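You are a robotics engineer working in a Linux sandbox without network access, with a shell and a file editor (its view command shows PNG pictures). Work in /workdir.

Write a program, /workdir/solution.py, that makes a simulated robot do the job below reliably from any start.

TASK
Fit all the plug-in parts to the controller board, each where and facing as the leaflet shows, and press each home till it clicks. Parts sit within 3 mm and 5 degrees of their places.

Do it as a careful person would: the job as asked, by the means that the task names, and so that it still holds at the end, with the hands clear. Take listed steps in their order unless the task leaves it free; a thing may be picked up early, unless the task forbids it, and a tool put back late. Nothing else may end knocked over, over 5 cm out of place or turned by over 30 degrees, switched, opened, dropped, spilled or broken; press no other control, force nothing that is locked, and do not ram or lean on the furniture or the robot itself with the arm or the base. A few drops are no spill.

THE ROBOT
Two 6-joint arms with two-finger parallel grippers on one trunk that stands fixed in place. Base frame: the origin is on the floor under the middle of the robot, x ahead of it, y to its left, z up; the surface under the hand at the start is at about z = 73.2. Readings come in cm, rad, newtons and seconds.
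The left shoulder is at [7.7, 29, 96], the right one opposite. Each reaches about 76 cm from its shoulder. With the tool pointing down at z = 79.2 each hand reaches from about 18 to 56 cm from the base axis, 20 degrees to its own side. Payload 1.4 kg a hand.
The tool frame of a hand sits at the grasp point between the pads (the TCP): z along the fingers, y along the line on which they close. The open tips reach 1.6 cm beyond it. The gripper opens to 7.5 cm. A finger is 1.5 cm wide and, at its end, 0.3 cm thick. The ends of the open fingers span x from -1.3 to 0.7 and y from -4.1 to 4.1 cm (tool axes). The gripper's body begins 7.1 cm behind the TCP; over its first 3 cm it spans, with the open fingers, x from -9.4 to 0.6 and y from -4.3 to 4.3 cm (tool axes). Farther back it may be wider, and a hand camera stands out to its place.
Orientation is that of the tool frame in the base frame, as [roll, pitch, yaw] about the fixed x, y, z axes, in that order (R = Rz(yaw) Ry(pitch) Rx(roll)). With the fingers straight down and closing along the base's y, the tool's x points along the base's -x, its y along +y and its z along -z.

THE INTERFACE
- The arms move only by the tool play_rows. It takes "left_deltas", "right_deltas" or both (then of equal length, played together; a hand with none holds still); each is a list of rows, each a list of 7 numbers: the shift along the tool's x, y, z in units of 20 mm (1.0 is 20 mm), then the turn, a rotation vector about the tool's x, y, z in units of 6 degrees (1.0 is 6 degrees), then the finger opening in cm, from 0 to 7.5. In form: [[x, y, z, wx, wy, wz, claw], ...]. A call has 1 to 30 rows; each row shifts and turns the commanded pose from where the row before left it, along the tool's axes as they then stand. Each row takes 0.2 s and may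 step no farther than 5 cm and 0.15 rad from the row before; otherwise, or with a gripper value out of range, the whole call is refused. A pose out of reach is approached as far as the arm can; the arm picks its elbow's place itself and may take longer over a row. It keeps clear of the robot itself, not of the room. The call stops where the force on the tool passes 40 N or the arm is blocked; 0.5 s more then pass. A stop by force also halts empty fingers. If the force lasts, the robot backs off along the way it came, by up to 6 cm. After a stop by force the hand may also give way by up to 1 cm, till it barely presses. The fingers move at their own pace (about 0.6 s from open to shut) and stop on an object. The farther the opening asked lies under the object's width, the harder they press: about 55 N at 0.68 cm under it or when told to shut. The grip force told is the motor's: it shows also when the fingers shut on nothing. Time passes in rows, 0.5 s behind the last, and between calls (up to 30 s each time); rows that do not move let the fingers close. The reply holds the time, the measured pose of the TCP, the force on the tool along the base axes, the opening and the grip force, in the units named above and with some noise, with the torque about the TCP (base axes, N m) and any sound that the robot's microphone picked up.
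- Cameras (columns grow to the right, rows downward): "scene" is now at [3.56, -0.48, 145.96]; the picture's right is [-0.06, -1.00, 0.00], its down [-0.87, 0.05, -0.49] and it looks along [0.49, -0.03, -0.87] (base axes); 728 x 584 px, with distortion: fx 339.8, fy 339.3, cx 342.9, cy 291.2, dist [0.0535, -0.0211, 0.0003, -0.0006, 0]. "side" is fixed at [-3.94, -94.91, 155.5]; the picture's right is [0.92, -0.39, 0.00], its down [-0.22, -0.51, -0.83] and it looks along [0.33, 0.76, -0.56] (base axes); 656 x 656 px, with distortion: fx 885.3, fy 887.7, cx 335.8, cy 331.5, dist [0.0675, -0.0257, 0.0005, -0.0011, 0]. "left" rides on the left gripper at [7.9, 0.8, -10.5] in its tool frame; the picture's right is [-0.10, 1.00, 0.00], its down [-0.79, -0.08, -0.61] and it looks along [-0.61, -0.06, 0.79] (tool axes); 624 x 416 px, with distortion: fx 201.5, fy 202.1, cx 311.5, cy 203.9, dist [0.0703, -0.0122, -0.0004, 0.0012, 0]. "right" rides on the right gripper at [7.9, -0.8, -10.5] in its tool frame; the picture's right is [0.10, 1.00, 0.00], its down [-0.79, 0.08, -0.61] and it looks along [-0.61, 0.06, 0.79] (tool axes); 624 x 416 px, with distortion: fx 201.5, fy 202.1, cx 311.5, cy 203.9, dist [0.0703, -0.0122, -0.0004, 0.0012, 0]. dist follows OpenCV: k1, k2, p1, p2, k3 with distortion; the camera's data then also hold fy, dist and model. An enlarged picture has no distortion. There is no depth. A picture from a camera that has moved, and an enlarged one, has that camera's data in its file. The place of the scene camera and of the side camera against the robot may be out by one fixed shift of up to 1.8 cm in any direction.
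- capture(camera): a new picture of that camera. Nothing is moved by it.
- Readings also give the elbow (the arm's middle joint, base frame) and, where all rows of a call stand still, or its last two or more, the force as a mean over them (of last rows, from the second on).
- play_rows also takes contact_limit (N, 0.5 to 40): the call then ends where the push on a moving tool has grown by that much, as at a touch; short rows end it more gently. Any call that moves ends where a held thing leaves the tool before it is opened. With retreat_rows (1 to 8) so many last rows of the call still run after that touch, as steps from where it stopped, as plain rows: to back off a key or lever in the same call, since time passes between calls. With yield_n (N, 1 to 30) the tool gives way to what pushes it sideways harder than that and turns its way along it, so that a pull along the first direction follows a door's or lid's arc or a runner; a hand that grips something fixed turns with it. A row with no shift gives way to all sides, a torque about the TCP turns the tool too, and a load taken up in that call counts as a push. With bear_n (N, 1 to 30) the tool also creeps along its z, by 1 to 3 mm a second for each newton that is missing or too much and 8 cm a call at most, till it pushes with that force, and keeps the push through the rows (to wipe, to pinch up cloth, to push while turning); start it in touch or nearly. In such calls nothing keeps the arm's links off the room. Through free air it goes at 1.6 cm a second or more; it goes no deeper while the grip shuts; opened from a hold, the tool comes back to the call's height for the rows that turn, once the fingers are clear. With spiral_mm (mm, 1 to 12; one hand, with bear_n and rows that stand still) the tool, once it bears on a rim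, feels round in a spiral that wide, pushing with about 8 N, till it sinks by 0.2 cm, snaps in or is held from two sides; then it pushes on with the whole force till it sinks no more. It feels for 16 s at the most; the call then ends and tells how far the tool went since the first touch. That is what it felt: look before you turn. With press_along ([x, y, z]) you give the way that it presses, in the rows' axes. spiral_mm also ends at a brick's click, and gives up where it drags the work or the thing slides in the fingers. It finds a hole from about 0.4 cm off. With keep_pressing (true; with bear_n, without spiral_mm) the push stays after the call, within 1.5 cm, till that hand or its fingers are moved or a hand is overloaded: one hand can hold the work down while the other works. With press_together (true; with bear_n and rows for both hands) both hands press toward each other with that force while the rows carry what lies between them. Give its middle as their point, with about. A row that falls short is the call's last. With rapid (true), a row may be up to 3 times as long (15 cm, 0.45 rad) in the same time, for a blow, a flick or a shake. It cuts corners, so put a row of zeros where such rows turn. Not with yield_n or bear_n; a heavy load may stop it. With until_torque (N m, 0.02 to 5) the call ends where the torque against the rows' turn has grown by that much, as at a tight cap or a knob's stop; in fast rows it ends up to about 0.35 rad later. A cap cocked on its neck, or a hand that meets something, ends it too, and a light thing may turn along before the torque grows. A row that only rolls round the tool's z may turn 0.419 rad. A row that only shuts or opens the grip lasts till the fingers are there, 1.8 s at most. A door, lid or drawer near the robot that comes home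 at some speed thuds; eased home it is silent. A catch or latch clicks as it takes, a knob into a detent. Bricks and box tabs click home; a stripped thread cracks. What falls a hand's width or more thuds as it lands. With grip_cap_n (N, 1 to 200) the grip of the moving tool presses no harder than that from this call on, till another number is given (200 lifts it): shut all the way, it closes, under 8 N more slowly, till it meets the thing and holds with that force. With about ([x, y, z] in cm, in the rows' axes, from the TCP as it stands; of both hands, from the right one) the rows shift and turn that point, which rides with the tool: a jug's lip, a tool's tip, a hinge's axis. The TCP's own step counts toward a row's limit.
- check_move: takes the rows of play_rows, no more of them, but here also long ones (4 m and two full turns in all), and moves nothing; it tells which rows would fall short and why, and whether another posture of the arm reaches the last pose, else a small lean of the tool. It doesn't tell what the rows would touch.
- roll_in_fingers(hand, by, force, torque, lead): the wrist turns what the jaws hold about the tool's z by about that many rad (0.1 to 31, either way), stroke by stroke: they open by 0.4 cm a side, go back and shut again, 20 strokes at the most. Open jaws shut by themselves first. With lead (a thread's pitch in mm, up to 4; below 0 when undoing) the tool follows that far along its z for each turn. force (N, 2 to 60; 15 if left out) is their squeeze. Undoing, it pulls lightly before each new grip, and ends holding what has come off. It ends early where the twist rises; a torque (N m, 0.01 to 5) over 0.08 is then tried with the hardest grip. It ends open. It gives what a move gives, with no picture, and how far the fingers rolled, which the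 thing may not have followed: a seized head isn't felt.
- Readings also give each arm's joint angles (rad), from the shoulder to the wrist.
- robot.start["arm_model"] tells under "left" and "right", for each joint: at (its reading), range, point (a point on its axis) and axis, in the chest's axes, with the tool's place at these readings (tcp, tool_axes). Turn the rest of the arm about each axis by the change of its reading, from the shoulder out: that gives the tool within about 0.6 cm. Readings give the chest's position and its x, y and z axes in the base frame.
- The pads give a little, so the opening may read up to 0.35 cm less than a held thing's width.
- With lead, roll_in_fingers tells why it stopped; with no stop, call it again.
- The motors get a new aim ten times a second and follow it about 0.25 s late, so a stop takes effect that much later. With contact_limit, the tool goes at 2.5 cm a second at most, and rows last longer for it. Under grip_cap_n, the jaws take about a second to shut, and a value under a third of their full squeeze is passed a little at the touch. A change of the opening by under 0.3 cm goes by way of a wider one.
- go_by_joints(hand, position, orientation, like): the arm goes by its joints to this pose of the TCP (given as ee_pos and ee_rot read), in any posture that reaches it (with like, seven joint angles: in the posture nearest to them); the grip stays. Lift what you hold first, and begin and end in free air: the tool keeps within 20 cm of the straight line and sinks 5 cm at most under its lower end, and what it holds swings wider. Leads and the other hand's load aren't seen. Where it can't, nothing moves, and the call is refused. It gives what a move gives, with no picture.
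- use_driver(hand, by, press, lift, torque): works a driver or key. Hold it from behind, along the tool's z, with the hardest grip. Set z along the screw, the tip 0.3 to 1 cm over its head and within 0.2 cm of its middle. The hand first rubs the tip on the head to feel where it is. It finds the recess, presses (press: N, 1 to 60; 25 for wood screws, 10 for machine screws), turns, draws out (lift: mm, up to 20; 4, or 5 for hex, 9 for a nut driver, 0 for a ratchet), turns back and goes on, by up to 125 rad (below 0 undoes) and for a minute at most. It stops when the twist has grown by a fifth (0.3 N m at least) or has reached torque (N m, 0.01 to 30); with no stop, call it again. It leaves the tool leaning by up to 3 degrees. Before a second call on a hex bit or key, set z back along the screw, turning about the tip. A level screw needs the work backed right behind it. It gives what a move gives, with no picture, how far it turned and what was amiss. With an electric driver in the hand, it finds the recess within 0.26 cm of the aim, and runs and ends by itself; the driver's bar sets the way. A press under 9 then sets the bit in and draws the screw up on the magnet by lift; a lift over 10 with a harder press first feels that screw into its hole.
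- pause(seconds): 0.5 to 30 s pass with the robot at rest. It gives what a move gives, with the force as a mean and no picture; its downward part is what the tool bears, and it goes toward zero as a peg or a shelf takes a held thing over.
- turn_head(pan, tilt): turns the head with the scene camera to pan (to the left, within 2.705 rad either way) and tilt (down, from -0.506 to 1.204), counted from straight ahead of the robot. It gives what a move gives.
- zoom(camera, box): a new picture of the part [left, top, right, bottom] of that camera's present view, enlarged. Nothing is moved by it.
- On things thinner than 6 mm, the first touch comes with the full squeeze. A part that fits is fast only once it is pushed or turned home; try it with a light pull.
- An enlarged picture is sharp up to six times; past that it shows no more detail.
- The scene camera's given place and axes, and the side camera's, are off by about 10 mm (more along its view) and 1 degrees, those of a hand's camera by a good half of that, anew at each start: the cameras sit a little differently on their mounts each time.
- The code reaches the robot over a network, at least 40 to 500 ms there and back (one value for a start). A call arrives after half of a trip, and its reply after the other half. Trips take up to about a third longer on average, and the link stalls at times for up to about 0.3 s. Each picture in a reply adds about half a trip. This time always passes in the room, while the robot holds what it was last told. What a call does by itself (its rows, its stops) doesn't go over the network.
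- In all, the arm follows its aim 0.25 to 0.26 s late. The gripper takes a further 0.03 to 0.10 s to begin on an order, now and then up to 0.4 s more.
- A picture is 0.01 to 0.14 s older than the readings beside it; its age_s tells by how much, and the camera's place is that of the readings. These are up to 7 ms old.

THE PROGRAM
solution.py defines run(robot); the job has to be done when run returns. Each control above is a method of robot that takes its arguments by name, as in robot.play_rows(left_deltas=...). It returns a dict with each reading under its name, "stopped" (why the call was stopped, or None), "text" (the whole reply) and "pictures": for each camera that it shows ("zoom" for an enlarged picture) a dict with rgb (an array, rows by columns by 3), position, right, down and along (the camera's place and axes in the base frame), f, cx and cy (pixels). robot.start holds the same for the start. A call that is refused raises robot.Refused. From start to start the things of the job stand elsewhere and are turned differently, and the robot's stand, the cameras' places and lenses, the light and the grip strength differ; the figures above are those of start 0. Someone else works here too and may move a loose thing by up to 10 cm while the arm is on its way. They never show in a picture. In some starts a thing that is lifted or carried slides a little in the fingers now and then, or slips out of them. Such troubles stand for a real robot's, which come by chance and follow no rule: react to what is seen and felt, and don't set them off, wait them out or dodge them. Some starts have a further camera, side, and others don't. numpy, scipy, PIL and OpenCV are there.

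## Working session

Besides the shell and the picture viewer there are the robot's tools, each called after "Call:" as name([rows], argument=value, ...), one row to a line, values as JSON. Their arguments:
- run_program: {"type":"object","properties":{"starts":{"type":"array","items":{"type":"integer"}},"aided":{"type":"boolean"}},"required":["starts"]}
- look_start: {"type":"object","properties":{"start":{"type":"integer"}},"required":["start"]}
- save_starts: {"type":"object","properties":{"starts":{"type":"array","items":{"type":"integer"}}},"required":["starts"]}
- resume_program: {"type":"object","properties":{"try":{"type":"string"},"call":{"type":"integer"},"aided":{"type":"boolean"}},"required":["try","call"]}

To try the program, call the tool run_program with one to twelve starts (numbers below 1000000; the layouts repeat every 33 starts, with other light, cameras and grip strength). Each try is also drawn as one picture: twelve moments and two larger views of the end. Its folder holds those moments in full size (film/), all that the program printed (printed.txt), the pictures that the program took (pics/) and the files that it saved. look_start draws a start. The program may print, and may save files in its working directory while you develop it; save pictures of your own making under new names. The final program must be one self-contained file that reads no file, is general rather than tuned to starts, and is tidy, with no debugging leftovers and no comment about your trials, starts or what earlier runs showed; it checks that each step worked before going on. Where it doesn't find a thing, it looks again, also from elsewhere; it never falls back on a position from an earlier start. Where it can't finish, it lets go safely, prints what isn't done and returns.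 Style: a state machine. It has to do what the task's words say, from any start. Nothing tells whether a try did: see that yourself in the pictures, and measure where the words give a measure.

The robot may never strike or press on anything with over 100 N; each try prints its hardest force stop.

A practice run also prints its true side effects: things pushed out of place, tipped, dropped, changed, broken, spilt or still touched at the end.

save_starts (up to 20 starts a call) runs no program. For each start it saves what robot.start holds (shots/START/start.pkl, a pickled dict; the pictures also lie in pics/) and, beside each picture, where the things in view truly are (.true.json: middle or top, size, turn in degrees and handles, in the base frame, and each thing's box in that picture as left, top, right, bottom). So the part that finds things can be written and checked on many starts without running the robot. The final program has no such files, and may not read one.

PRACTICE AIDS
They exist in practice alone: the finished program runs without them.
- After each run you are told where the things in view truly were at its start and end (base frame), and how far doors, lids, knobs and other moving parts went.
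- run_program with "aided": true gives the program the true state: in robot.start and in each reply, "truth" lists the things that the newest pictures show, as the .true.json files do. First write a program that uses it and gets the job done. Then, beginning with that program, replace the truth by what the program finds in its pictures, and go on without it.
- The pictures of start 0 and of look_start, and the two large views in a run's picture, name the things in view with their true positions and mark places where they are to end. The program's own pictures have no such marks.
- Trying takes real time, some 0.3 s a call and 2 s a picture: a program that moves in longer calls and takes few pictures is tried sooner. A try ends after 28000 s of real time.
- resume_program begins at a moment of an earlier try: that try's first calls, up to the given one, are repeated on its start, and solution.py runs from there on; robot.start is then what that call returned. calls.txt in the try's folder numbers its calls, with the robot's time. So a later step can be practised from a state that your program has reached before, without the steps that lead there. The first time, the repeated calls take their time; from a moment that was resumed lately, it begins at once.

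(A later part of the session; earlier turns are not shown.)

Call:
run_program(starts=[222,223,224,225,226,227,228,229,230,231])

```text
start 222: the program ran to its end; ended at 1988 s after 999 calls; force stops 0; side effects: none; picture: runs/052_start222/film.png
truly, at the start (base frame, cm): stepper driver middle [53.5, 2.4, 74.3], turned -103.0 degrees; stepper driver middle [39.6, -9.8, 75.4], turned 8.0 degrees; stepper driver middle [27.0, -2.6, 74.3], turned 85.0 degrees; stepper driver middle [53.2, -3.6, 74.3], turned -112.0 degrees; processor module middle [31.7, 11.7, 74.1], turned -148.0 degrees; relay middle [28.0, 25.4, 74.9], turned 115.0 degrees; memory card middle [49.8, 28.0, 75.0], turned -90.0 degrees; terminal plug middle [64.0, -24.7, 74.2], turned 95.0 degrees; terminal plug middle [27.6, -11.9, 74.2], turned -20.0 degrees; terminal plug middle [29.9, -7.4, 74.2], turned 68.0 degrees; flat fuse middle [53.7, -37.9, 73.4], turned 86.0 degrees; flat fuse middle [51.0, -8.6, 73.8], turned -6.0 degrees; fan bridge middle [35.6, -40.8, 75.2], turned -179.0 degrees; controller board leaflet middle [69.1, 9.5, 86.5], turned -86.0 degrees; nozzle pack middle [42.5, 44.5, 74.1], turned -170.0 degrees
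truly, at the end (base frame, cm): stepper driver middle [46.1, 0.5, 76.6], turned -90.0 degrees; stepper driver middle [46.1, 3.5, 76.6], turned -90.0 degrees; stepper driver middle [46.1, -2.5, 76.5], turned -90.0 degrees; stepper driver middle [46.1, -5.5, 76.6], turned -91.0 degrees; processor module middle [42.1, 4.0, 76.3], turned -90.0 degrees; relay middle [42.1, -1.8, 77.1], turned -90.0 degrees; memory card middle [42.1, -6.8, 76.8], turned -90.0 degrees; terminal plug middle [37.8, 5.6, 76.5], turned -90.0 degrees; terminal plug middle [37.8, 2.4, 76.6], turned -90.0 degrees; terminal plug middle [37.8, -0.5, 76.5], turned -91.0 degrees; flat fuse middle [37.9, -4.1, 76.4], turned -90.0 degrees; flat fuse middle [37.9, -7.4, 76.4], turned 90.0 degrees; fan bridge middle [46.1, -1.0, 77.6], turned -90.0 degrees; nozzle pack middle [42.5, 44.5, 74.1], turned -170.0 degrees; teal spares box right lid wing middle [31.8, 64.5, 73.3], turned to 0.0 degrees (shut 90.0, open 0.0); teal spares box lid flap middle [42.0, 56.0, 73.3], turned to 0.0 degrees (shut 90.0, open 0.0)
truly, parts that move: teal spares box right lid wing turns from 90 (shut) to 0 (open) degrees: 0 at the start, 0 to 0 on the way, 0 at the end; teal spares box lid flap turns from 90 (shut) to 0 (open) degrees: 0 at the start, 0 to 0 on the way, 0 at the end; teal spares box lid turns from 90 (shut) to 0 (open) degrees: -0 at the start, -0 to -0 on the way, -0 at the end
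Setback: the fingers missed the blue driver
Fitted the blue driver (X).
Fitted the blue driver (Y).
Fitted the blue driver (Z).
Fitted the purple driver (E).
Fitted the processor (CPU).
Fitted the relay (HEAT).
Fitted the card (CARD).
Fitted the green plug (POWER).
Fitted the orange plug (BED).
Fitted the grey plug (FAN).
Fitted the red fuse (10 A).
Fitted the green fuse (30 A).
Fitted the bridge (posts).

start 223: the program ran to its end; ended at 1767 s after 865 calls; force stops 0; side effects: none; picture: runs/052_start223/film.png
truly, at the start (base frame, cm): stepper driver middle [41.5, 11.9, 75.3], turned 74.0 degrees; stepper driver middle [54.8, 16.6, 74.3], turned 67.0 degrees; stepper driver middle [48.2, -1.9, 75.3], turned -147.0 degrees; stepper driver middle [34.4, 31.1, 74.3], turned 78.0 degrees; processor module middle [27.5, 12.6, 74.1], turned 170.0 degrees; relay middle [39.6, 16.5, 74.9], turned -13.0 degrees; memory card middle [49.8, 33.0, 75.0], turned -90.0 degrees; terminal plug middle [63.5, -17.2, 74.2], turned 118.0 degrees; terminal plug middle [34.7, -8.0, 74.2], turned 115.0 degrees; terminal plug middle [45.9, -8.8, 73.9], turned 127.0 degrees; flat fuse middle [54.3, -3.9, 73.4], turned 64.0 degrees; flat fuse middle [53.4, -25.9, 73.4], turned 1.0 degrees; fan bridge middle [28.9, 0.2, 75.2], turned -92.0 degrees; scrap tray middle [45.5, -46.0, 74.6], turned -90.0 degrees; nozzle pack middle [42.5, 49.5, 74.1], turned -170.0 degrees; controller board leaflet middle [67.6, 16.0, 86.5], turned -91.0 degrees
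truly, at the end (base frame, cm): stepper driver middle [46.1, 8.5, 76.6], turned -90.0 degrees; stepper driver middle [46.1, 2.5, 76.6], turned -90.0 degrees; stepper driver middle [46.1, 5.5, 76.6], turned -90.0 degrees; stepper driver middle [46.1, -0.5, 76.5], turned -90.0 degrees; processor module middle [42.1, 9.0, 76.3], turned -90.0 degrees; relay middle [42.1, 3.2, 77.1], turned -90.0 degrees; memory card middle [42.1, -1.8, 76.8], turned -90.0 degrees; terminal plug middle [37.8, 10.6, 76.5], turned -90.0 degrees; terminal plug middle [37.8, 7.4, 76.5], turned -91.0 degrees; terminal plug middle [37.8, 4.5, 76.6], turned -90.0 degrees; flat fuse middle [37.9, 1.0, 76.4], turned 90.0 degrees; flat fuse middle [42.0, -13.5, 74.9], turned 86.0 degrees; fan bridge middle [28.9, 0.2, 75.2], turned -92.0 degrees; nozzle pack middle [42.5, 49.5, 74.1], turned -170.0 degrees; scrap tray middle [45.5, -46.0, 74.6], turned -90.0 degrees; teal spares box lid flap middle [42.0, 61.0, 73.3], turned to 0.0 degrees (shut 90.0, open 0.0)
truly, parts that move: teal spares box lid flap turns from 90 (shut) to 0 (open) degrees: 0 at the start, 0 to 0 on the way, 0 at the end; teal spares box right lid wing turns from 90 (shut) to 0 (open) degrees: 0 at the start, 0 to 0 on the way, 0 at the end
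Setback: the fingers don't get round the blue driver
Setback: the fingers don't get round the blue driver
Setback: the fingers missed the blue driver
Fitted the blue driver (X).
Fitted the blue driver (Y).
Fitted the blue driver (Z).
Fitted the purple driver (E).
Fitted the processor (CPU).
Fitted the relay (HEAT).
Fitted the card (CARD).
Fitted the green plug (POWER).
Fitted the orange plug (BED).
Fitted the grey plug (FAN).
Setback: the fingers missed the red fuse
Setback: the fingers missed the red fuse
Fitted the red fuse (10 A).
Setback: the green fuse isn't where it was
Setback: the green fuse isn't in the fingers as it should be
Setback: the green fuse has slipped
Setback: the green fuse has slipped
Setback: the green fuse has slipped
Not done: the green fuse (30 A).
Not done: the bridge (posts).

start 224: the program ran to its end; ended at 1201 s after 694 calls; force stops 0; side effects: none; picture: runs/052_start224/film.png
truly, at the start (base frame, cm): stepper driver middle [32.1, 35.7, 74.3], turned 89.0 degrees; stepper driver middle [50.6, -1.3, 74.3], turned 131.0 degrees; stepper driver middle [49.5, 6.5, 74.3], turned -107.0 degrees; stepper driver middle [22.4, -2.1, 74.3], turned 5.0 degrees; processor module middle [19.6, 31.0, 74.1], turned -124.0 degrees; relay middle [24.2, 22.2, 74.9], turned -58.0 degrees; memory card middle [44.8, 23.0, 75.0], turned -90.0 degrees; terminal plug middle [39.0, -21.0, 73.9], turned 87.0 degrees; terminal plug middle [20.3, -10.4, 74.2], turned 132.0 degrees; terminal plug middle [50.8, -16.8, 74.2], turned -46.0 degrees; flat fuse middle [49.1, -10.1, 73.4], turned 72.0 degrees; flat fuse middle [44.7, -5.4, 74.2], turned 65.0 degrees; fan bridge middle [48.1, -40.0, 75.2], turned -107.0 degrees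; nozzle pack middle [37.5, 39.5, 74.1], turned -170.0 degrees; controller board leaflet middle [65.1, -5.3, 86.5], turned -84.0 degrees; teal spares box lid flap middle [37.0, 51.0, 73.3], turned to 0.0 degrees (shut 90.0, open 0.0)
truly, at the end (base frame, cm): stepper driver middle [41.1, -7.5, 76.6], turned -90.0 degrees; stepper driver middle [41.1, -4.5, 76.6], turned -90.0 degrees; stepper driver middle [41.1, -1.5, 76.6], turned -90.0 degrees; stepper driver middle [41.1, -10.5, 76.6], turned -90.0 degrees; processor module middle [37.1, -1.0, 76.3], turned -90.0 degrees; relay middle [37.1, -6.8, 77.1], turned -91.0 degrees; memory card middle [37.1, -11.8, 76.8], turned -90.0 degrees; terminal plug middle [32.8, 0.6, 76.5], turned -91.0 degrees; terminal plug middle [32.7, -2.6, 76.5], turned -91.0 degrees; terminal plug middle [32.8, -5.5, 76.5], turned -91.0 degrees; flat fuse middle [32.9, -9.0, 76.4], turned 90.0 degrees; flat fuse middle [32.9, -12.4, 76.4], turned -90.0 degrees; fan bridge middle [41.1, -6.0, 77.6], turned 90.0 degrees; teal spares box right lid wing middle [26.8, 59.5, 73.3], turned to 0.0 degrees (shut 90.0, open 0.0); teal spares box lid flap middle [37.0, 51.0, 73.3], turned to 0.0 degrees (shut 90.0, open 0.0); nozzle pack middle [37.5, 39.5, 74.1], turned -170.0 degrees
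truly, parts that move: teal spares box lid flap turns from 90 (shut) to 0 (open) degrees: 0 at the start, 0 to 0 on the way, 0 at the end; teal spares box right lid wing turns from 90 (shut) to 0 (open) degrees: 0 at the start, 0 to 0 on the way, 0 at the end
Setback: the fingers don't get down beside the green fuse
Setback: the fingers don't get down beside the green fuse
Setback: the fingers missed the green fuse
Fitted the blue driver (X).
Fitted the blue driver (Y).
Setback: the blue driver isn't where it was
Fitted the blue driver (Z).
Fitted the purple driver (E).
Fitted the processor (CPU).
Fitted the relay (HEAT).
Fitted the card (CARD).
Fitted the green plug (POWER).
Fitted the orange plug (BED).
Fitted the grey plug (FAN).
Fitted the red fuse (10 A).
Fitted the green fuse (30 A).
Fitted the bridge (posts).

start 225: the program ran to its end; ended at 1460 s after 844 calls; force stops 0; side effects: none; picture: runs/052_start225/film.png
truly, at the start (base frame, cm): stepper driver middle [51.9, 13.8, 74.3], turned 131.0 degrees; stepper driver middle [29.1, 27.4, 74.3], turned -157.0 degrees; stepper driver middle [59.6, 19.4, 74.3], turned -125.0 degrees; stepper driver middle [60.5, 10.2, 74.3], turned -80.0 degrees; processor module middle [33.9, 14.8, 74.1], turned 29.0 degrees; relay middle [35.4, -4.1, 74.9], turned 49.0 degrees; memory card middle [54.8, 28.0, 75.0], turned -90.0 degrees; terminal plug middle [59.9, -5.7, 74.2], turned 78.0 degrees; terminal plug middle [60.2, -12.6, 74.2], turned -50.0 degrees; terminal plug middle [35.0, -32.1, 74.2], turned -116.0 degrees; flat fuse middle [60.5, -20.7, 73.4], turned -108.0 degrees; flat fuse middle [40.3, -39.8, 73.4], turned 21.0 degrees; fan bridge middle [60.3, -32.3, 75.2], turned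 69.0 degrees; nozzle pack middle [47.5, 44.5, 74.1], turned -170.0 degrees; teal spares box right lid wing middle [36.8, 64.5, 73.3], turned to 0.0 degrees (shut 90.0, open 0.0); teal spares box lid flap middle [47.0, 56.0, 73.3], turned to 0.0 degrees (shut 90.0, open 0.0)
truly, at the end (base frame, cm): stepper driver middle [51.1, -2.5, 76.6], turned -90.0 degrees; stepper driver middle [51.1, 3.5, 76.6], turned -90.0 degrees; stepper driver middle [51.1, 0.5, 76.6], turned -90.0 degrees; stepper driver middle [51.1, -5.5, 76.6], turned -90.0 degrees; processor module middle [47.1, 4.0, 76.3], turned -90.0 degrees; relay middle [47.1, -1.8, 77.1], turned -90.0 degrees; memory card middle [47.1, -6.8, 76.8], turned -90.0 degrees; terminal plug middle [42.8, 5.6, 76.5], turned -90.0 degrees; terminal plug middle [42.8, 2.4, 76.5], turned -90.0 degrees; terminal plug middle [42.8, -0.5, 76.5], turned -90.0 degrees; flat fuse middle [42.9, -4.0, 76.4], turned 90.0 degrees; flat fuse middle [42.9, -7.4, 76.4], turned -90.0 degrees; fan bridge middle [51.1, -1.0, 77.6], turned -90.0 degrees; teal spares box right lid wing middle [36.8, 64.5, 73.3], turned to 0.0 degrees (shut 90.0, open 0.0); nozzle pack middle [47.5, 44.5, 74.1], turned -170.0 degrees; teal spares box lid flap middle [47.0, 56.0, 73.3], turned to 0.0 degrees (shut 90.0, open 0.0)
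truly, parts that move: teal spares box right lid wing turns from 90 (shut) to 0 (open) degrees: 0 at the start, 0 to 0 on the way, 0 at the end; teal spares box lid flap turns from 90 (shut) to 0 (open) degrees: 0 at the start, 0 to 0 on the way, 0 at the end
Fitted the blue driver (X).
Fitted the blue driver (Y).
Fitted the blue driver (Z).
Setback: the purple driver doesn't find its socket
Fitted the purple driver (E).
Fitted the processor (CPU).
Fitted the relay (HEAT).
Fitted the card (CARD).
Fitted the green plug (POWER).
Fitted the orange plug (BED).
Fitted the grey plug (FAN).
Fitted the red fuse (10 A).
Fitted the green fuse (30 A).
Setback: the bridge isn't in the fingers as it should be
Fitted the bridge (posts).

start 226: the program ran to its end; ended at 1335 s after 775 calls; force stops 0; side effects: none; picture: runs/052_start226/film.png
truly, at the start (base frame, cm): stepper driver middle [39.6, 3.0, 75.3], turned 167.0 degrees; stepper driver middle [39.2, 40.9, 74.3], turned -44.0 degrees; stepper driver middle [37.0, 8.5, 75.3], turned -175.0 degrees; stepper driver middle [68.4, 25.9, 74.3], turned -115.0 degrees; processor module middle [47.7, 40.6, 74.1], turned 24.0 degrees; relay middle [54.6, 18.5, 74.9], turned 131.0 degrees; memory card middle [49.8, 33.0, 75.0], turned -90.0 degrees; terminal plug middle [29.7, -31.3, 74.2], turned -17.0 degrees; terminal plug middle [55.8, -7.4, 74.2], turned -118.0 degrees; terminal plug middle [23.2, -8.2, 74.2], turned 34.0 degrees; flat fuse middle [55.0, 5.5, 73.4], turned 74.0 degrees; flat fuse middle [34.3, -8.8, 73.4], turned 145.0 degrees; fan bridge middle [49.1, -21.0, 75.8], turned -90.0 degrees; controller board leaflet middle [71.5, 0.6, 86.5], turned -95.0 degrees; nozzle pack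 middle [42.5, 49.5, 74.1], turned -170.0 degrees
truly, at the end (base frame, cm): stepper driver middle [46.1, 5.5, 76.6], turned -90.0 degrees; stepper driver middle [46.1, 8.5, 76.6], turned -90.0 degrees; stepper driver middle [46.1, 2.5, 76.6], turned -90.0 degrees; stepper driver middle [46.1, -0.5, 76.6], turned -90.0 degrees; processor module middle [42.1, 9.0, 76.4], turned -90.0 degrees; relay middle [42.1, 3.2, 77.1], turned -90.0 degrees; memory card middle [42.1, -1.8, 76.8], turned -90.0 degrees; terminal plug middle [37.8, 10.6, 76.5], turned -90.0 degrees; terminal plug middle [37.8, 7.4, 76.6], turned -90.0 degrees; terminal plug middle [37.8, 4.5, 76.5], turned -90.0 degrees; flat fuse middle [37.9, 1.0, 76.4], turned 90.0 degrees; flat fuse middle [37.9, -2.4, 76.4], turned 90.0 degrees; fan bridge middle [46.2, 4.0, 77.6], turned -90.0 degrees; nozzle pack middle [42.5, 49.5, 74.1], turned -170.0 degrees; teal spares box lid flap middle [42.0, 61.0, 73.3], turned to 0.0 degrees (shut 90.0, open 0.0); scrap tray middle [45.5, -46.0, 74.6], turned -90.0 degrees
truly, parts that move: teal spares box lid flap turns from 90 (shut) to 0 (open) degrees: 0 at the start, 0 to 0 on the way, 0 at the end; teal spares box right lid wing turns from 90 (shut) to 0 (open) degrees: 0 at the start, 0 to 0 on the way, 0 at the end; teal spares box lid turns from 90 (shut) to 0 (open) degrees: -0 at the start, -0 to -0 on the way, -0 at the end; teal spares box left lid wing turns from 90 (shut) to 0 (open) degrees: 0 at the start, 0 to 0 on the way, 0 at the end
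Fitted the blue driver (X).
Setback: the blue driver has slipped
Fitted the blue driver (Y).
Fitted the blue driver (Z).
Fitted the purple driver (E).
Fitted the processor (CPU).
Fitted the relay (HEAT).
Fitted the card (CARD).
Fitted the green plug (POWER).
Fitted the orange plug (BED).
Fitted the grey plug (FAN).
Fitted the red fuse (10 A).
Fitted the green fuse (30 A).
Fitted the bridge (posts).

start 227: the program ran to its end; ended at 1395 s after 859 calls; force stops 0; side effects: none; picture: runs/052_start227/film.png
truly, at the start (base frame, cm): stepper driver middle [22.9, 9.7, 74.3], turned -123.0 degrees; stepper driver middle [48.7, 29.0, 74.3], turned -55.0 degrees; stepper driver middle [30.4, 11.2, 74.3], turned 122.0 degrees; stepper driver middle [48.7, 19.1, 74.3], turned 104.0 degrees; processor module middle [21.9, 31.6, 74.1], turned -149.0 degrees; relay middle [49.7, 36.4, 74.0], turned 81.0 degrees; memory card middle [44.8, 28.0, 75.0], turned -90.0 degrees; terminal plug middle [32.0, -36.1, 73.9], turned 104.0 degrees; terminal plug middle [56.8, -26.2, 74.2], turned -48.0 degrees; terminal plug middle [42.9, -14.6, 74.2], turned 23.0 degrees; flat fuse middle [49.0, 6.1, 73.4], turned -68.0 degrees; flat fuse middle [49.8, -33.5, 73.4], turned -78.0 degrees; fan bridge middle [29.1, -8.3, 75.2], turned -70.0 degrees; nozzle pack middle [37.5, 44.5, 74.1], turned -170.0 degrees; teal spares box lid flap middle [37.0, 56.0, 73.3], turned to 0.0 degrees (shut 90.0, open 0.0); teal spares box right lid wing middle [26.8, 64.5, 73.3], turned to 0.0 degrees (shut 90.0, open 0.0)
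truly, at the end (base frame, cm): stepper driver middle [41.1, -2.5, 76.6], turned -90.0 degrees; stepper driver middle [41.1, 3.5, 76.5], turned -90.0 degrees; stepper driver middle [41.1, 0.5, 76.6], turned -90.0 degrees; stepper driver middle [41.1, -5.6, 76.6], turned -89.0 degrees; processor module middle [37.1, 4.0, 76.5], turned -90.0 degrees; relay middle [37.1, -1.8, 77.1], turned -90.0 degrees; memory card middle [37.1, -6.8, 76.8], turned -90.0 degrees; terminal plug middle [32.8, 5.6, 76.5], turned -90.0 degrees; terminal plug middle [32.8, 2.4, 76.5], turned -90.0 degrees; terminal plug middle [32.8, -0.5, 76.5], turned -90.0 degrees; flat fuse middle [32.9, -4.0, 76.4], turned -90.0 degrees; flat fuse middle [32.9, -7.4, 76.4], turned 90.0 degrees; fan bridge middle [41.1, -1.0, 77.6], turned -90.0 degrees; nozzle pack middle [37.5, 44.5, 74.1], turned -170.0 degrees; scrap tray middle [40.5, -51.0, 74.6], turned -90.0 degrees; teal spares box right lid wing middle [26.8, 64.5, 73.3], turned to 0.0 degrees (shut 90.0, open 0.0)
truly, parts that move: teal spares box lid flap turns from 90 (shut) to 0 (open) degrees: 0 at the start, 0 to 0 on the way, 0 at the end; teal spares box right lid wing turns from 90 (shut) to 0 (open) degrees: 0 at the start, 0 to 0 on the way, 0 at the end
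Fitted the blue driver (X).
Fitted the blue driver (Y).
Setback: the blue driver is out of reach this way
Fitted the blue driver (Z).
Fitted the purple driver (E).
Fitted the processor (CPU).
Fitted the relay (HEAT).
Fitted the card (CARD).
Setback: the fingers missed the green plug
Fitted the green plug (POWER).
Fitted the orange plug (BED).
Fitted the grey plug (FAN).
Fitted the red fuse (10 A).
Fitted the green fuse (30 A).
Fitted the bridge (posts).

start 228: the program ran to its end; ended at 1621 s after 976 calls; force stops 0; side effects: none; picture: runs/052_start228/film.png
truly, at the start (base frame, cm): stepper driver middle [55.3, 34.3, 74.3], turned -128.0 degrees; stepper driver middle [48.7, -9.4, 75.4], turned 142.0 degrees; stepper driver middle [31.2, -6.1, 74.3], turned -91.0 degrees; stepper driver middle [31.0, 6.2, 74.3], turned 61.0 degrees; processor module middle [55.3, 10.5, 74.4], turned -105.0 degrees; relay middle [57.1, 4.3, 74.9], turned -101.0 degrees; memory card middle [54.8, 28.0, 75.0], turned -90.0 degrees; terminal plug middle [28.0, -14.1, 74.2], turned -88.0 degrees; terminal plug middle [34.4, -1.5, 74.2], turned -129.0 degrees; terminal plug middle [47.0, -36.0, 74.2], turned -109.0 degrees; flat fuse middle [37.1, 7.7, 73.4], turned -100.0 degrees; flat fuse middle [29.8, -25.7, 73.4], turned 106.0 degrees; fan bridge middle [54.1, -26.0, 75.8], turned -90.0 degrees; nozzle pack middle [47.5, 44.5, 74.1], turned -170.0 degrees
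truly, at the end (base frame, cm): stepper driver middle [51.1, 0.5, 76.6], turned -90.0 degrees; stepper driver middle [51.1, -2.5, 76.6], turned -89.0 degrees; stepper driver middle [51.1, 3.5, 76.6], turned -90.0 degrees; stepper driver middle [51.1, -5.5, 76.6], turned -90.0 degrees; processor module middle [47.1, 4.0, 76.4], turned -90.0 degrees; relay middle [47.1, -1.8, 77.1], turned -91.0 degrees; memory card middle [47.1, -6.8, 76.8], turned -90.0 degrees; terminal plug middle [42.8, 5.6, 76.5], turned -90.0 degrees; terminal plug middle [42.8, 2.4, 76.5], turned -89.0 degrees; terminal plug middle [47.0, -36.0, 74.2], turned -109.0 degrees; flat fuse middle [42.9, -4.0, 76.4], turned -90.0 degrees; flat fuse middle [42.9, -7.4, 76.4], turned -90.0 degrees; fan bridge middle [51.1, -1.0, 77.6], turned -90.0 degrees; teal spares box right lid wing middle [36.8, 64.5, 73.3], turned to 0.0 degrees (shut 90.0, open 0.0); nozzle pack middle [47.5, 44.5, 74.1], turned -170.0 degrees; teal spares box lid flap middle [47.0, 56.0, 73.3], turned to 0.0 degrees (shut 90.0, open 0.0)
truly, parts that move: teal spares box right lid wing turns from 90 (shut) to 0 (open) degrees: 0 at the start, 0 to 0 on the way, 0 at the end; teal spares box lid flap turns from 90 (shut) to 0 (open) degrees: 0 at the start, 0 to 0 on the way, 0 at the end; teal spares box left lid wing turns from 90 (shut) to 0 (open) degrees: 0 at the start, 0 to 0 on the way, 0 at the end
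Fitted the blue driver (X).
Fitted the blue driver (Y).
Fitted the blue driver (Z).
Fitted the purple driver (E).
Fitted the processor (CPU).
Fitted the relay (HEAT).
Fitted the card (CARD).
Fitted the green plug (POWER).
Fitted the orange plug (BED).
Setback: the grey plug isn't where it was
Setback: the grey plug isn't where it was
Setback: the grey plug isn't where it was
Setback: the grey plug isn't where it was
Setback: the grey plug isn't where it was
Setback: the fingers missed the grey plug
Setback: the fingers missed the grey plug
Setback: the grey plug isn't where it was
Setback: the grey plug isn't where it was
Setback: the grey plug isn't where it was
Setback: the grey plug isn't where it was
Setback: the grey plug isn't where it was
Setback: the fingers missed the grey plug
Setback: the fingers missed the grey plug
Setback: the fingers missed the grey plug
Setback: the fingers missed the grey plug
Setback: the grey plug isn't where it was
Setback: the grey plug isn't where it was
Fitted the red fuse (10 A).
Fitted the green fuse (30 A).
Fitted the bridge (posts).
Not done: the grey plug (FAN).

start 229: the program ran to its end; ended at 1126 s after 782 calls; force stops 0; side effects: none; picture: runs/052_start229/film.png
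truly, at the start (base frame, cm): stepper driver middle [39.3, 17.6, 74.3], turned 155.0 degrees; stepper driver middle [43.0, 37.0, 74.1], turned -71.0 degrees; stepper driver middle [42.7, -11.3, 75.1], turned -11.0 degrees; stepper driver middle [45.1, 0.0, 75.3], turned 90.0 degrees; processor module middle [31.0, 0.4, 74.1], turned 87.0 degrees; relay middle [58.7, 9.9, 74.9], turned 164.0 degrees; memory card middle [54.8, 28.0, 75.0], turned -90.0 degrees; terminal plug middle [37.7, -13.2, 74.2], turned -8.0 degrees; terminal plug middle [31.7, -13.1, 74.2], turned 40.0 degrees; terminal plug middle [61.6, -19.3, 74.2], turned -56.0 degrees; flat fuse middle [57.4, -4.2, 73.4], turned 150.0 degrees; flat fuse middle [60.5, -12.3, 73.4], turned 94.0 degrees; fan bridge middle [29.5, -27.1, 75.2], turned 91.0 degrees; nozzle pack middle [47.5, 44.5, 74.1], turned -170.0 degrees
truly, at the end (base frame, cm): stepper driver middle [51.1, -2.5, 76.6], turned -90.0 degrees; stepper driver middle [51.1, 3.5, 76.6], turned -92.0 degrees; stepper driver middle [51.1, 0.5, 76.6], turned -90.0 degrees; stepper driver middle [51.1, -5.5, 76.6], turned -90.0 degrees; processor module middle [47.1, 4.0, 76.3], turned -90.0 degrees; relay middle [47.1, -1.8, 77.1], turned -90.0 degrees; memory card middle [47.1, -6.8, 76.8], turned -90.0 degrees; terminal plug middle [42.8, 5.6, 76.6], turned -91.0 degrees; terminal plug middle [42.8, 2.4, 76.5], turned -90.0 degrees; terminal plug middle [42.8, -0.5, 76.5], turned -90.0 degrees; flat fuse middle [42.9, -4.0, 76.4], turned -90.0 degrees; flat fuse middle [42.9, -7.4, 76.4], turned 90.0 degrees; fan bridge middle [51.1, -1.0, 77.6], turned 90.0 degrees; teal spares box right lid wing middle [36.8, 64.5, 73.3], turned to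 0.0 degrees (shut 90.0, open 0.0); nozzle pack middle [47.5, 44.5, 74.1], turned -170.0 degrees; teal spares box lid flap middle [47.0, 56.0, 73.3], turned to 0.0 degrees (shut 90.0, open 0.0)
truly, parts that move: teal spares box right lid wing turns from 90 (shut) to 0 (open) degrees: 0 at the start, 0 to 0 on the way, 0 at the end; teal spares box lid flap turns from 90 (shut) to 0 (open) degrees: 0 at the start, 0 to 0 on the way, 0 at the end; teal spares box lid turns from 90 (shut) to 0 (open) degrees: -0 at the start, -0 to -0 on the way, -0 at the end
Setback: the fingers don't get round the purple driver
Fitted the blue driver (X).
Fitted the blue driver (Y).
Setback: the fingers missed the blue driver
Fitted the blue driver (Z).
Fitted the purple driver (E).
Fitted the processor (CPU).
Fitted the relay (HEAT).
Fitted the card (CARD).
Fitted the green plug (POWER).
Fitted the orange plug (BED).
Fitted the grey plug (FAN).
Fitted the red fuse (10 A).
Fitted the green fuse (30 A).
Fitted the bridge (posts).

start 230: the program ran to its end; ended at 1447 s after 949 calls; force stops 0; side effects: none; picture: runs/052_start230/film.png
truly, at the start (base frame, cm): stepper driver middle [30.8, 4.1, 74.3], turned -57.0 degrees; stepper driver middle [37.8, 8.2, 75.4], turned 7.0 degrees; stepper driver middle [32.5, 31.4, 74.3], turned 151.0 degrees; stepper driver middle [52.9, 10.6, 74.3], turned 14.0 degrees; processor module middle [29.4, 17.8, 74.1], turned -12.0 degrees; relay middle [51.5, -8.8, 74.9], turned 159.0 degrees; memory card middle [49.8, 28.0, 75.0], turned -90.0 degrees; terminal plug middle [28.1, -25.8, 74.2], turned -160.0 degrees; terminal plug middle [50.1, -14.2, 74.2], turned -172.0 degrees; terminal plug middle [32.2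, -32.3, 74.2], turned 32.0 degrees; flat fuse middle [45.6, -15.0, 73.4], turned 106.0 degrees; flat fuse middle [49.5, -2.8, 74.2], turned 146.0 degrees; fan bridge middle [56.7, -34.8, 75.2], turned -87.0 degrees; controller board leaflet middle [65.8, 2.8, 86.5], turned -90.0 degrees; scrap tray middle [45.5, -51.0, 74.6], turned -90.0 degrees; nozzle pack middle [42.5, 44.5, 74.1], turned -170.0 degrees
truly, at the end (base frame, cm): stepper driver middle [46.1, 3.5, 76.6], turned -90.0 degrees; stepper driver middle [46.1, 0.5, 76.6], turned -90.0 degrees; stepper driver middle [46.1, -2.5, 76.6], turned -90.0 degrees; stepper driver middle [46.1, -5.5, 76.6], turned -90.0 degrees; processor module middle [42.1, 4.0, 76.3], turned -90.0 degrees; relay middle [42.1, -1.9, 77.1], turned -90.0 degrees; memory card middle [42.1, -6.8, 76.8], turned -90.0 degrees; terminal plug middle [37.8, 5.6, 76.5], turned -91.0 degrees; terminal plug middle [37.8, 2.4, 76.6], turned -90.0 degrees; terminal plug middle [37.8, -0.5, 76.5], turned -90.0 degrees; flat fuse middle [37.9, -4.0, 76.4], turned -90.0 degrees; flat fuse middle [37.9, -7.4, 76.4], turned 90.0 degrees; fan bridge middle [46.1, -1.0, 77.6], turned 90.0 degrees; teal spares box right lid wing middle [31.8, 64.5, 73.3], turned to 0.0 degrees (shut 90.0, open 0.0); nozzle pack middle [42.5, 44.5, 74.1], turned -170.0 degrees; teal spares box lid flap middle [42.0, 56.0, 73.3], turned to 0.0 degrees (shut 90.0, open 0.0)
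truly, parts that move: teal spares box lid flap turns from 90 (shut) to 0 (open) degrees: 0 at the start, 0 to 0 on the way, 0 at the end; teal spares box lid turns from 90 (shut) to 0 (open) degrees: -0 at the start, -0 to -0 on the way, -0 at the end; teal spares box right lid wing turns from 90 (shut) to 0 (open) degrees: 0 at the start, 0 to 0 on the way, 0 at the end
Fitted the blue driver (X).
Fitted the blue driver (Y).
Fitted the blue driver (Z).
Fitted the purple driver (E).
Fitted the processor (CPU).
Fitted the relay (HEAT).
Fitted the card (CARD).
Fitted the green plug (POWER).
Fitted the orange plug (BED).
Fitted the grey plug (FAN).
Setback: the red fuse doesn't click
Fitted the red fuse (10 A).
Setback: the green fuse doesn't click
Fitted the green fuse (30 A).
Fitted the bridge (posts).

start 231: the program ran to its end; ended at 1763 s after 1187 calls; force stops 0; side effects: none; picture: runs/052_start231/film.png
truly, at the start (base frame, cm): stepper driver middle [36.1, 13.1, 74.3], turned -87.0 degrees; stepper driver middle [49.2, -4.5, 75.4], turned -175.0 degrees; stepper driver middle [59.4, 1.1, 74.3], turned -116.0 degrees; stepper driver middle [44.2, 5.0, 75.3], turned 64.0 degrees; processor module middle [40.1, -1.6, 75.2], turned -126.0 degrees; relay middle [34.2, 1.8, 74.9], turned 76.0 degrees; memory card middle [54.8, 28.0, 75.0], turned -90.0 degrees; terminal plug middle [37.1, -22.4, 74.2], turned -21.0 degrees; terminal plug middle [59.2, -3.9, 74.2], turned 90.0 degrees; terminal plug middle [29.4, -14.1, 74.2], turned -58.0 degrees; flat fuse middle [38.2, -14.7, 73.4], turned -4.0 degrees; flat fuse middle [51.3, -11.0, 74.2], turned -49.0 degrees; fan bridge middle [54.1, -26.0, 75.8], turned -90.0 degrees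; nozzle pack middle [47.5, 44.5, 74.1], turned -170.0 degrees
truly, at the end (base frame, cm): stepper driver middle [51.1, 3.5, 76.5], turned -90.0 degrees; stepper driver middle [51.1, -2.5, 76.6], turned -90.0 degrees; stepper driver middle [51.1, 0.5, 76.6], turned -90.0 degrees; stepper driver middle [51.1, -5.5, 76.6], turned -90.0 degrees; processor module middle [47.1, 4.0, 76.4], turned -90.0 degrees; relay middle [47.1, -1.8, 77.1], turned -90.0 degrees; memory card middle [47.1, -6.8, 76.8], turned -90.0 degrees; terminal plug middle [42.8, 5.6, 76.5], turned -90.0 degrees; terminal plug middle [42.8, 2.4, 76.5], turned -90.0 degrees; terminal plug middle [42.8, -0.5, 76.5], turned -90.0 degrees; flat fuse middle [42.9, -4.0, 76.4], turned -90.0 degrees; flat fuse middle [42.9, -7.4, 76.4], turned -90.0 degrees; fan bridge middle [51.1, -1.0, 77.6], turned -90.0 degrees; teal spares box right lid wing middle [36.8, 64.5, 73.3], turned to 0.0 degrees (shut 90.0, open 0.0); nozzle pack middle [47.5, 44.5, 74.1], turned -170.0 degrees; teal spares box lid flap middle [47.0, 56.0, 73.3], turned to 0.0 degrees (shut 90.0, open 0.0)
truly, parts that move: teal spares box right lid wing turns from 90 (shut) to 0 (open) degrees: 0 at the start, 0 to 0 on the way, 0 at the end; teal spares box lid flap turns from 90 (shut) to 0 (open) degrees: 0 at the start, 0 to 0 on the way, 0 at the end
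Setback: the green fuse has slipped
Setback: the fingers have slipped off the blue driver
Setback: the fingers have slipped off the purple driver
Setback: the fingers don't get round the purple driver
Fitted the blue driver (X).
Setback: the blue driver doesn't find its socket
Fitted the blue driver (Y).
Fitted the blue driver (Z).
Fitted the purple driver (E).
Fitted the processor (CPU).
Fitted the relay (HEAT).
Fitted the card (CARD).
Fitted the green plug (POWER).
Fitted the orange plug (BED).
Setback: the grey plug isn't in the fingers as it should be
Fitted the grey plug (FAN).
Fitted the red fuse (10 A).
Fitted the green fuse (30 A).
Fitted the bridge (posts).
```

```bash
cd /workdir; cmp solution.py tmp/solution_052.py && echo same; ls runs | tail -12; tail -40 runs/052_start228/printed.txt
```

```text
same
051_start234
051_start240
052_start222
052_start223
052_start224
052_start225
052_start226
052_start227
052_start228
052_start229
052_start230
052_start231
Fitted the blue driver (X).
Fitted the blue driver (Y).
Fitted the blue driver (Z).
Fitted the purple driver (E).
Fitted the processor (CPU).
Fitted the relay (HEAT).
Fitted the card (CARD).
Fitted the green plug (POWER).
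Fitted the orange plug (BED).
Setback: the grey plug isn't where it was
Setback: the grey plug isn't where it was
Setback: the grey plug isn't where it was
Setback: the grey plug isn't where it was
Setback: the grey plug isn't where it was
Setback: the fingers missed the grey plug
Setback: the fingers missed the grey plug
Setback: the grey plug isn't where it was
Setback: the grey plug isn't where it was
Setback: the grey plug isn't where it was
Setback: the grey plug isn't where it was
Setback: the grey plug isn't where it was
Setback: the fingers missed the grey plug
Setback: the fingers missed the grey plug
Setback: the fingers missed the grey plug
Setback: the fingers missed the grey plug
Setback: the grey plug isn't where it was
Setback: the grey plug isn't where it was
Fitted the red fuse (10 A).
Fitted the green fuse (30 A).
Fitted the bridge (posts).
Not done: the grey plug (FAN).
```

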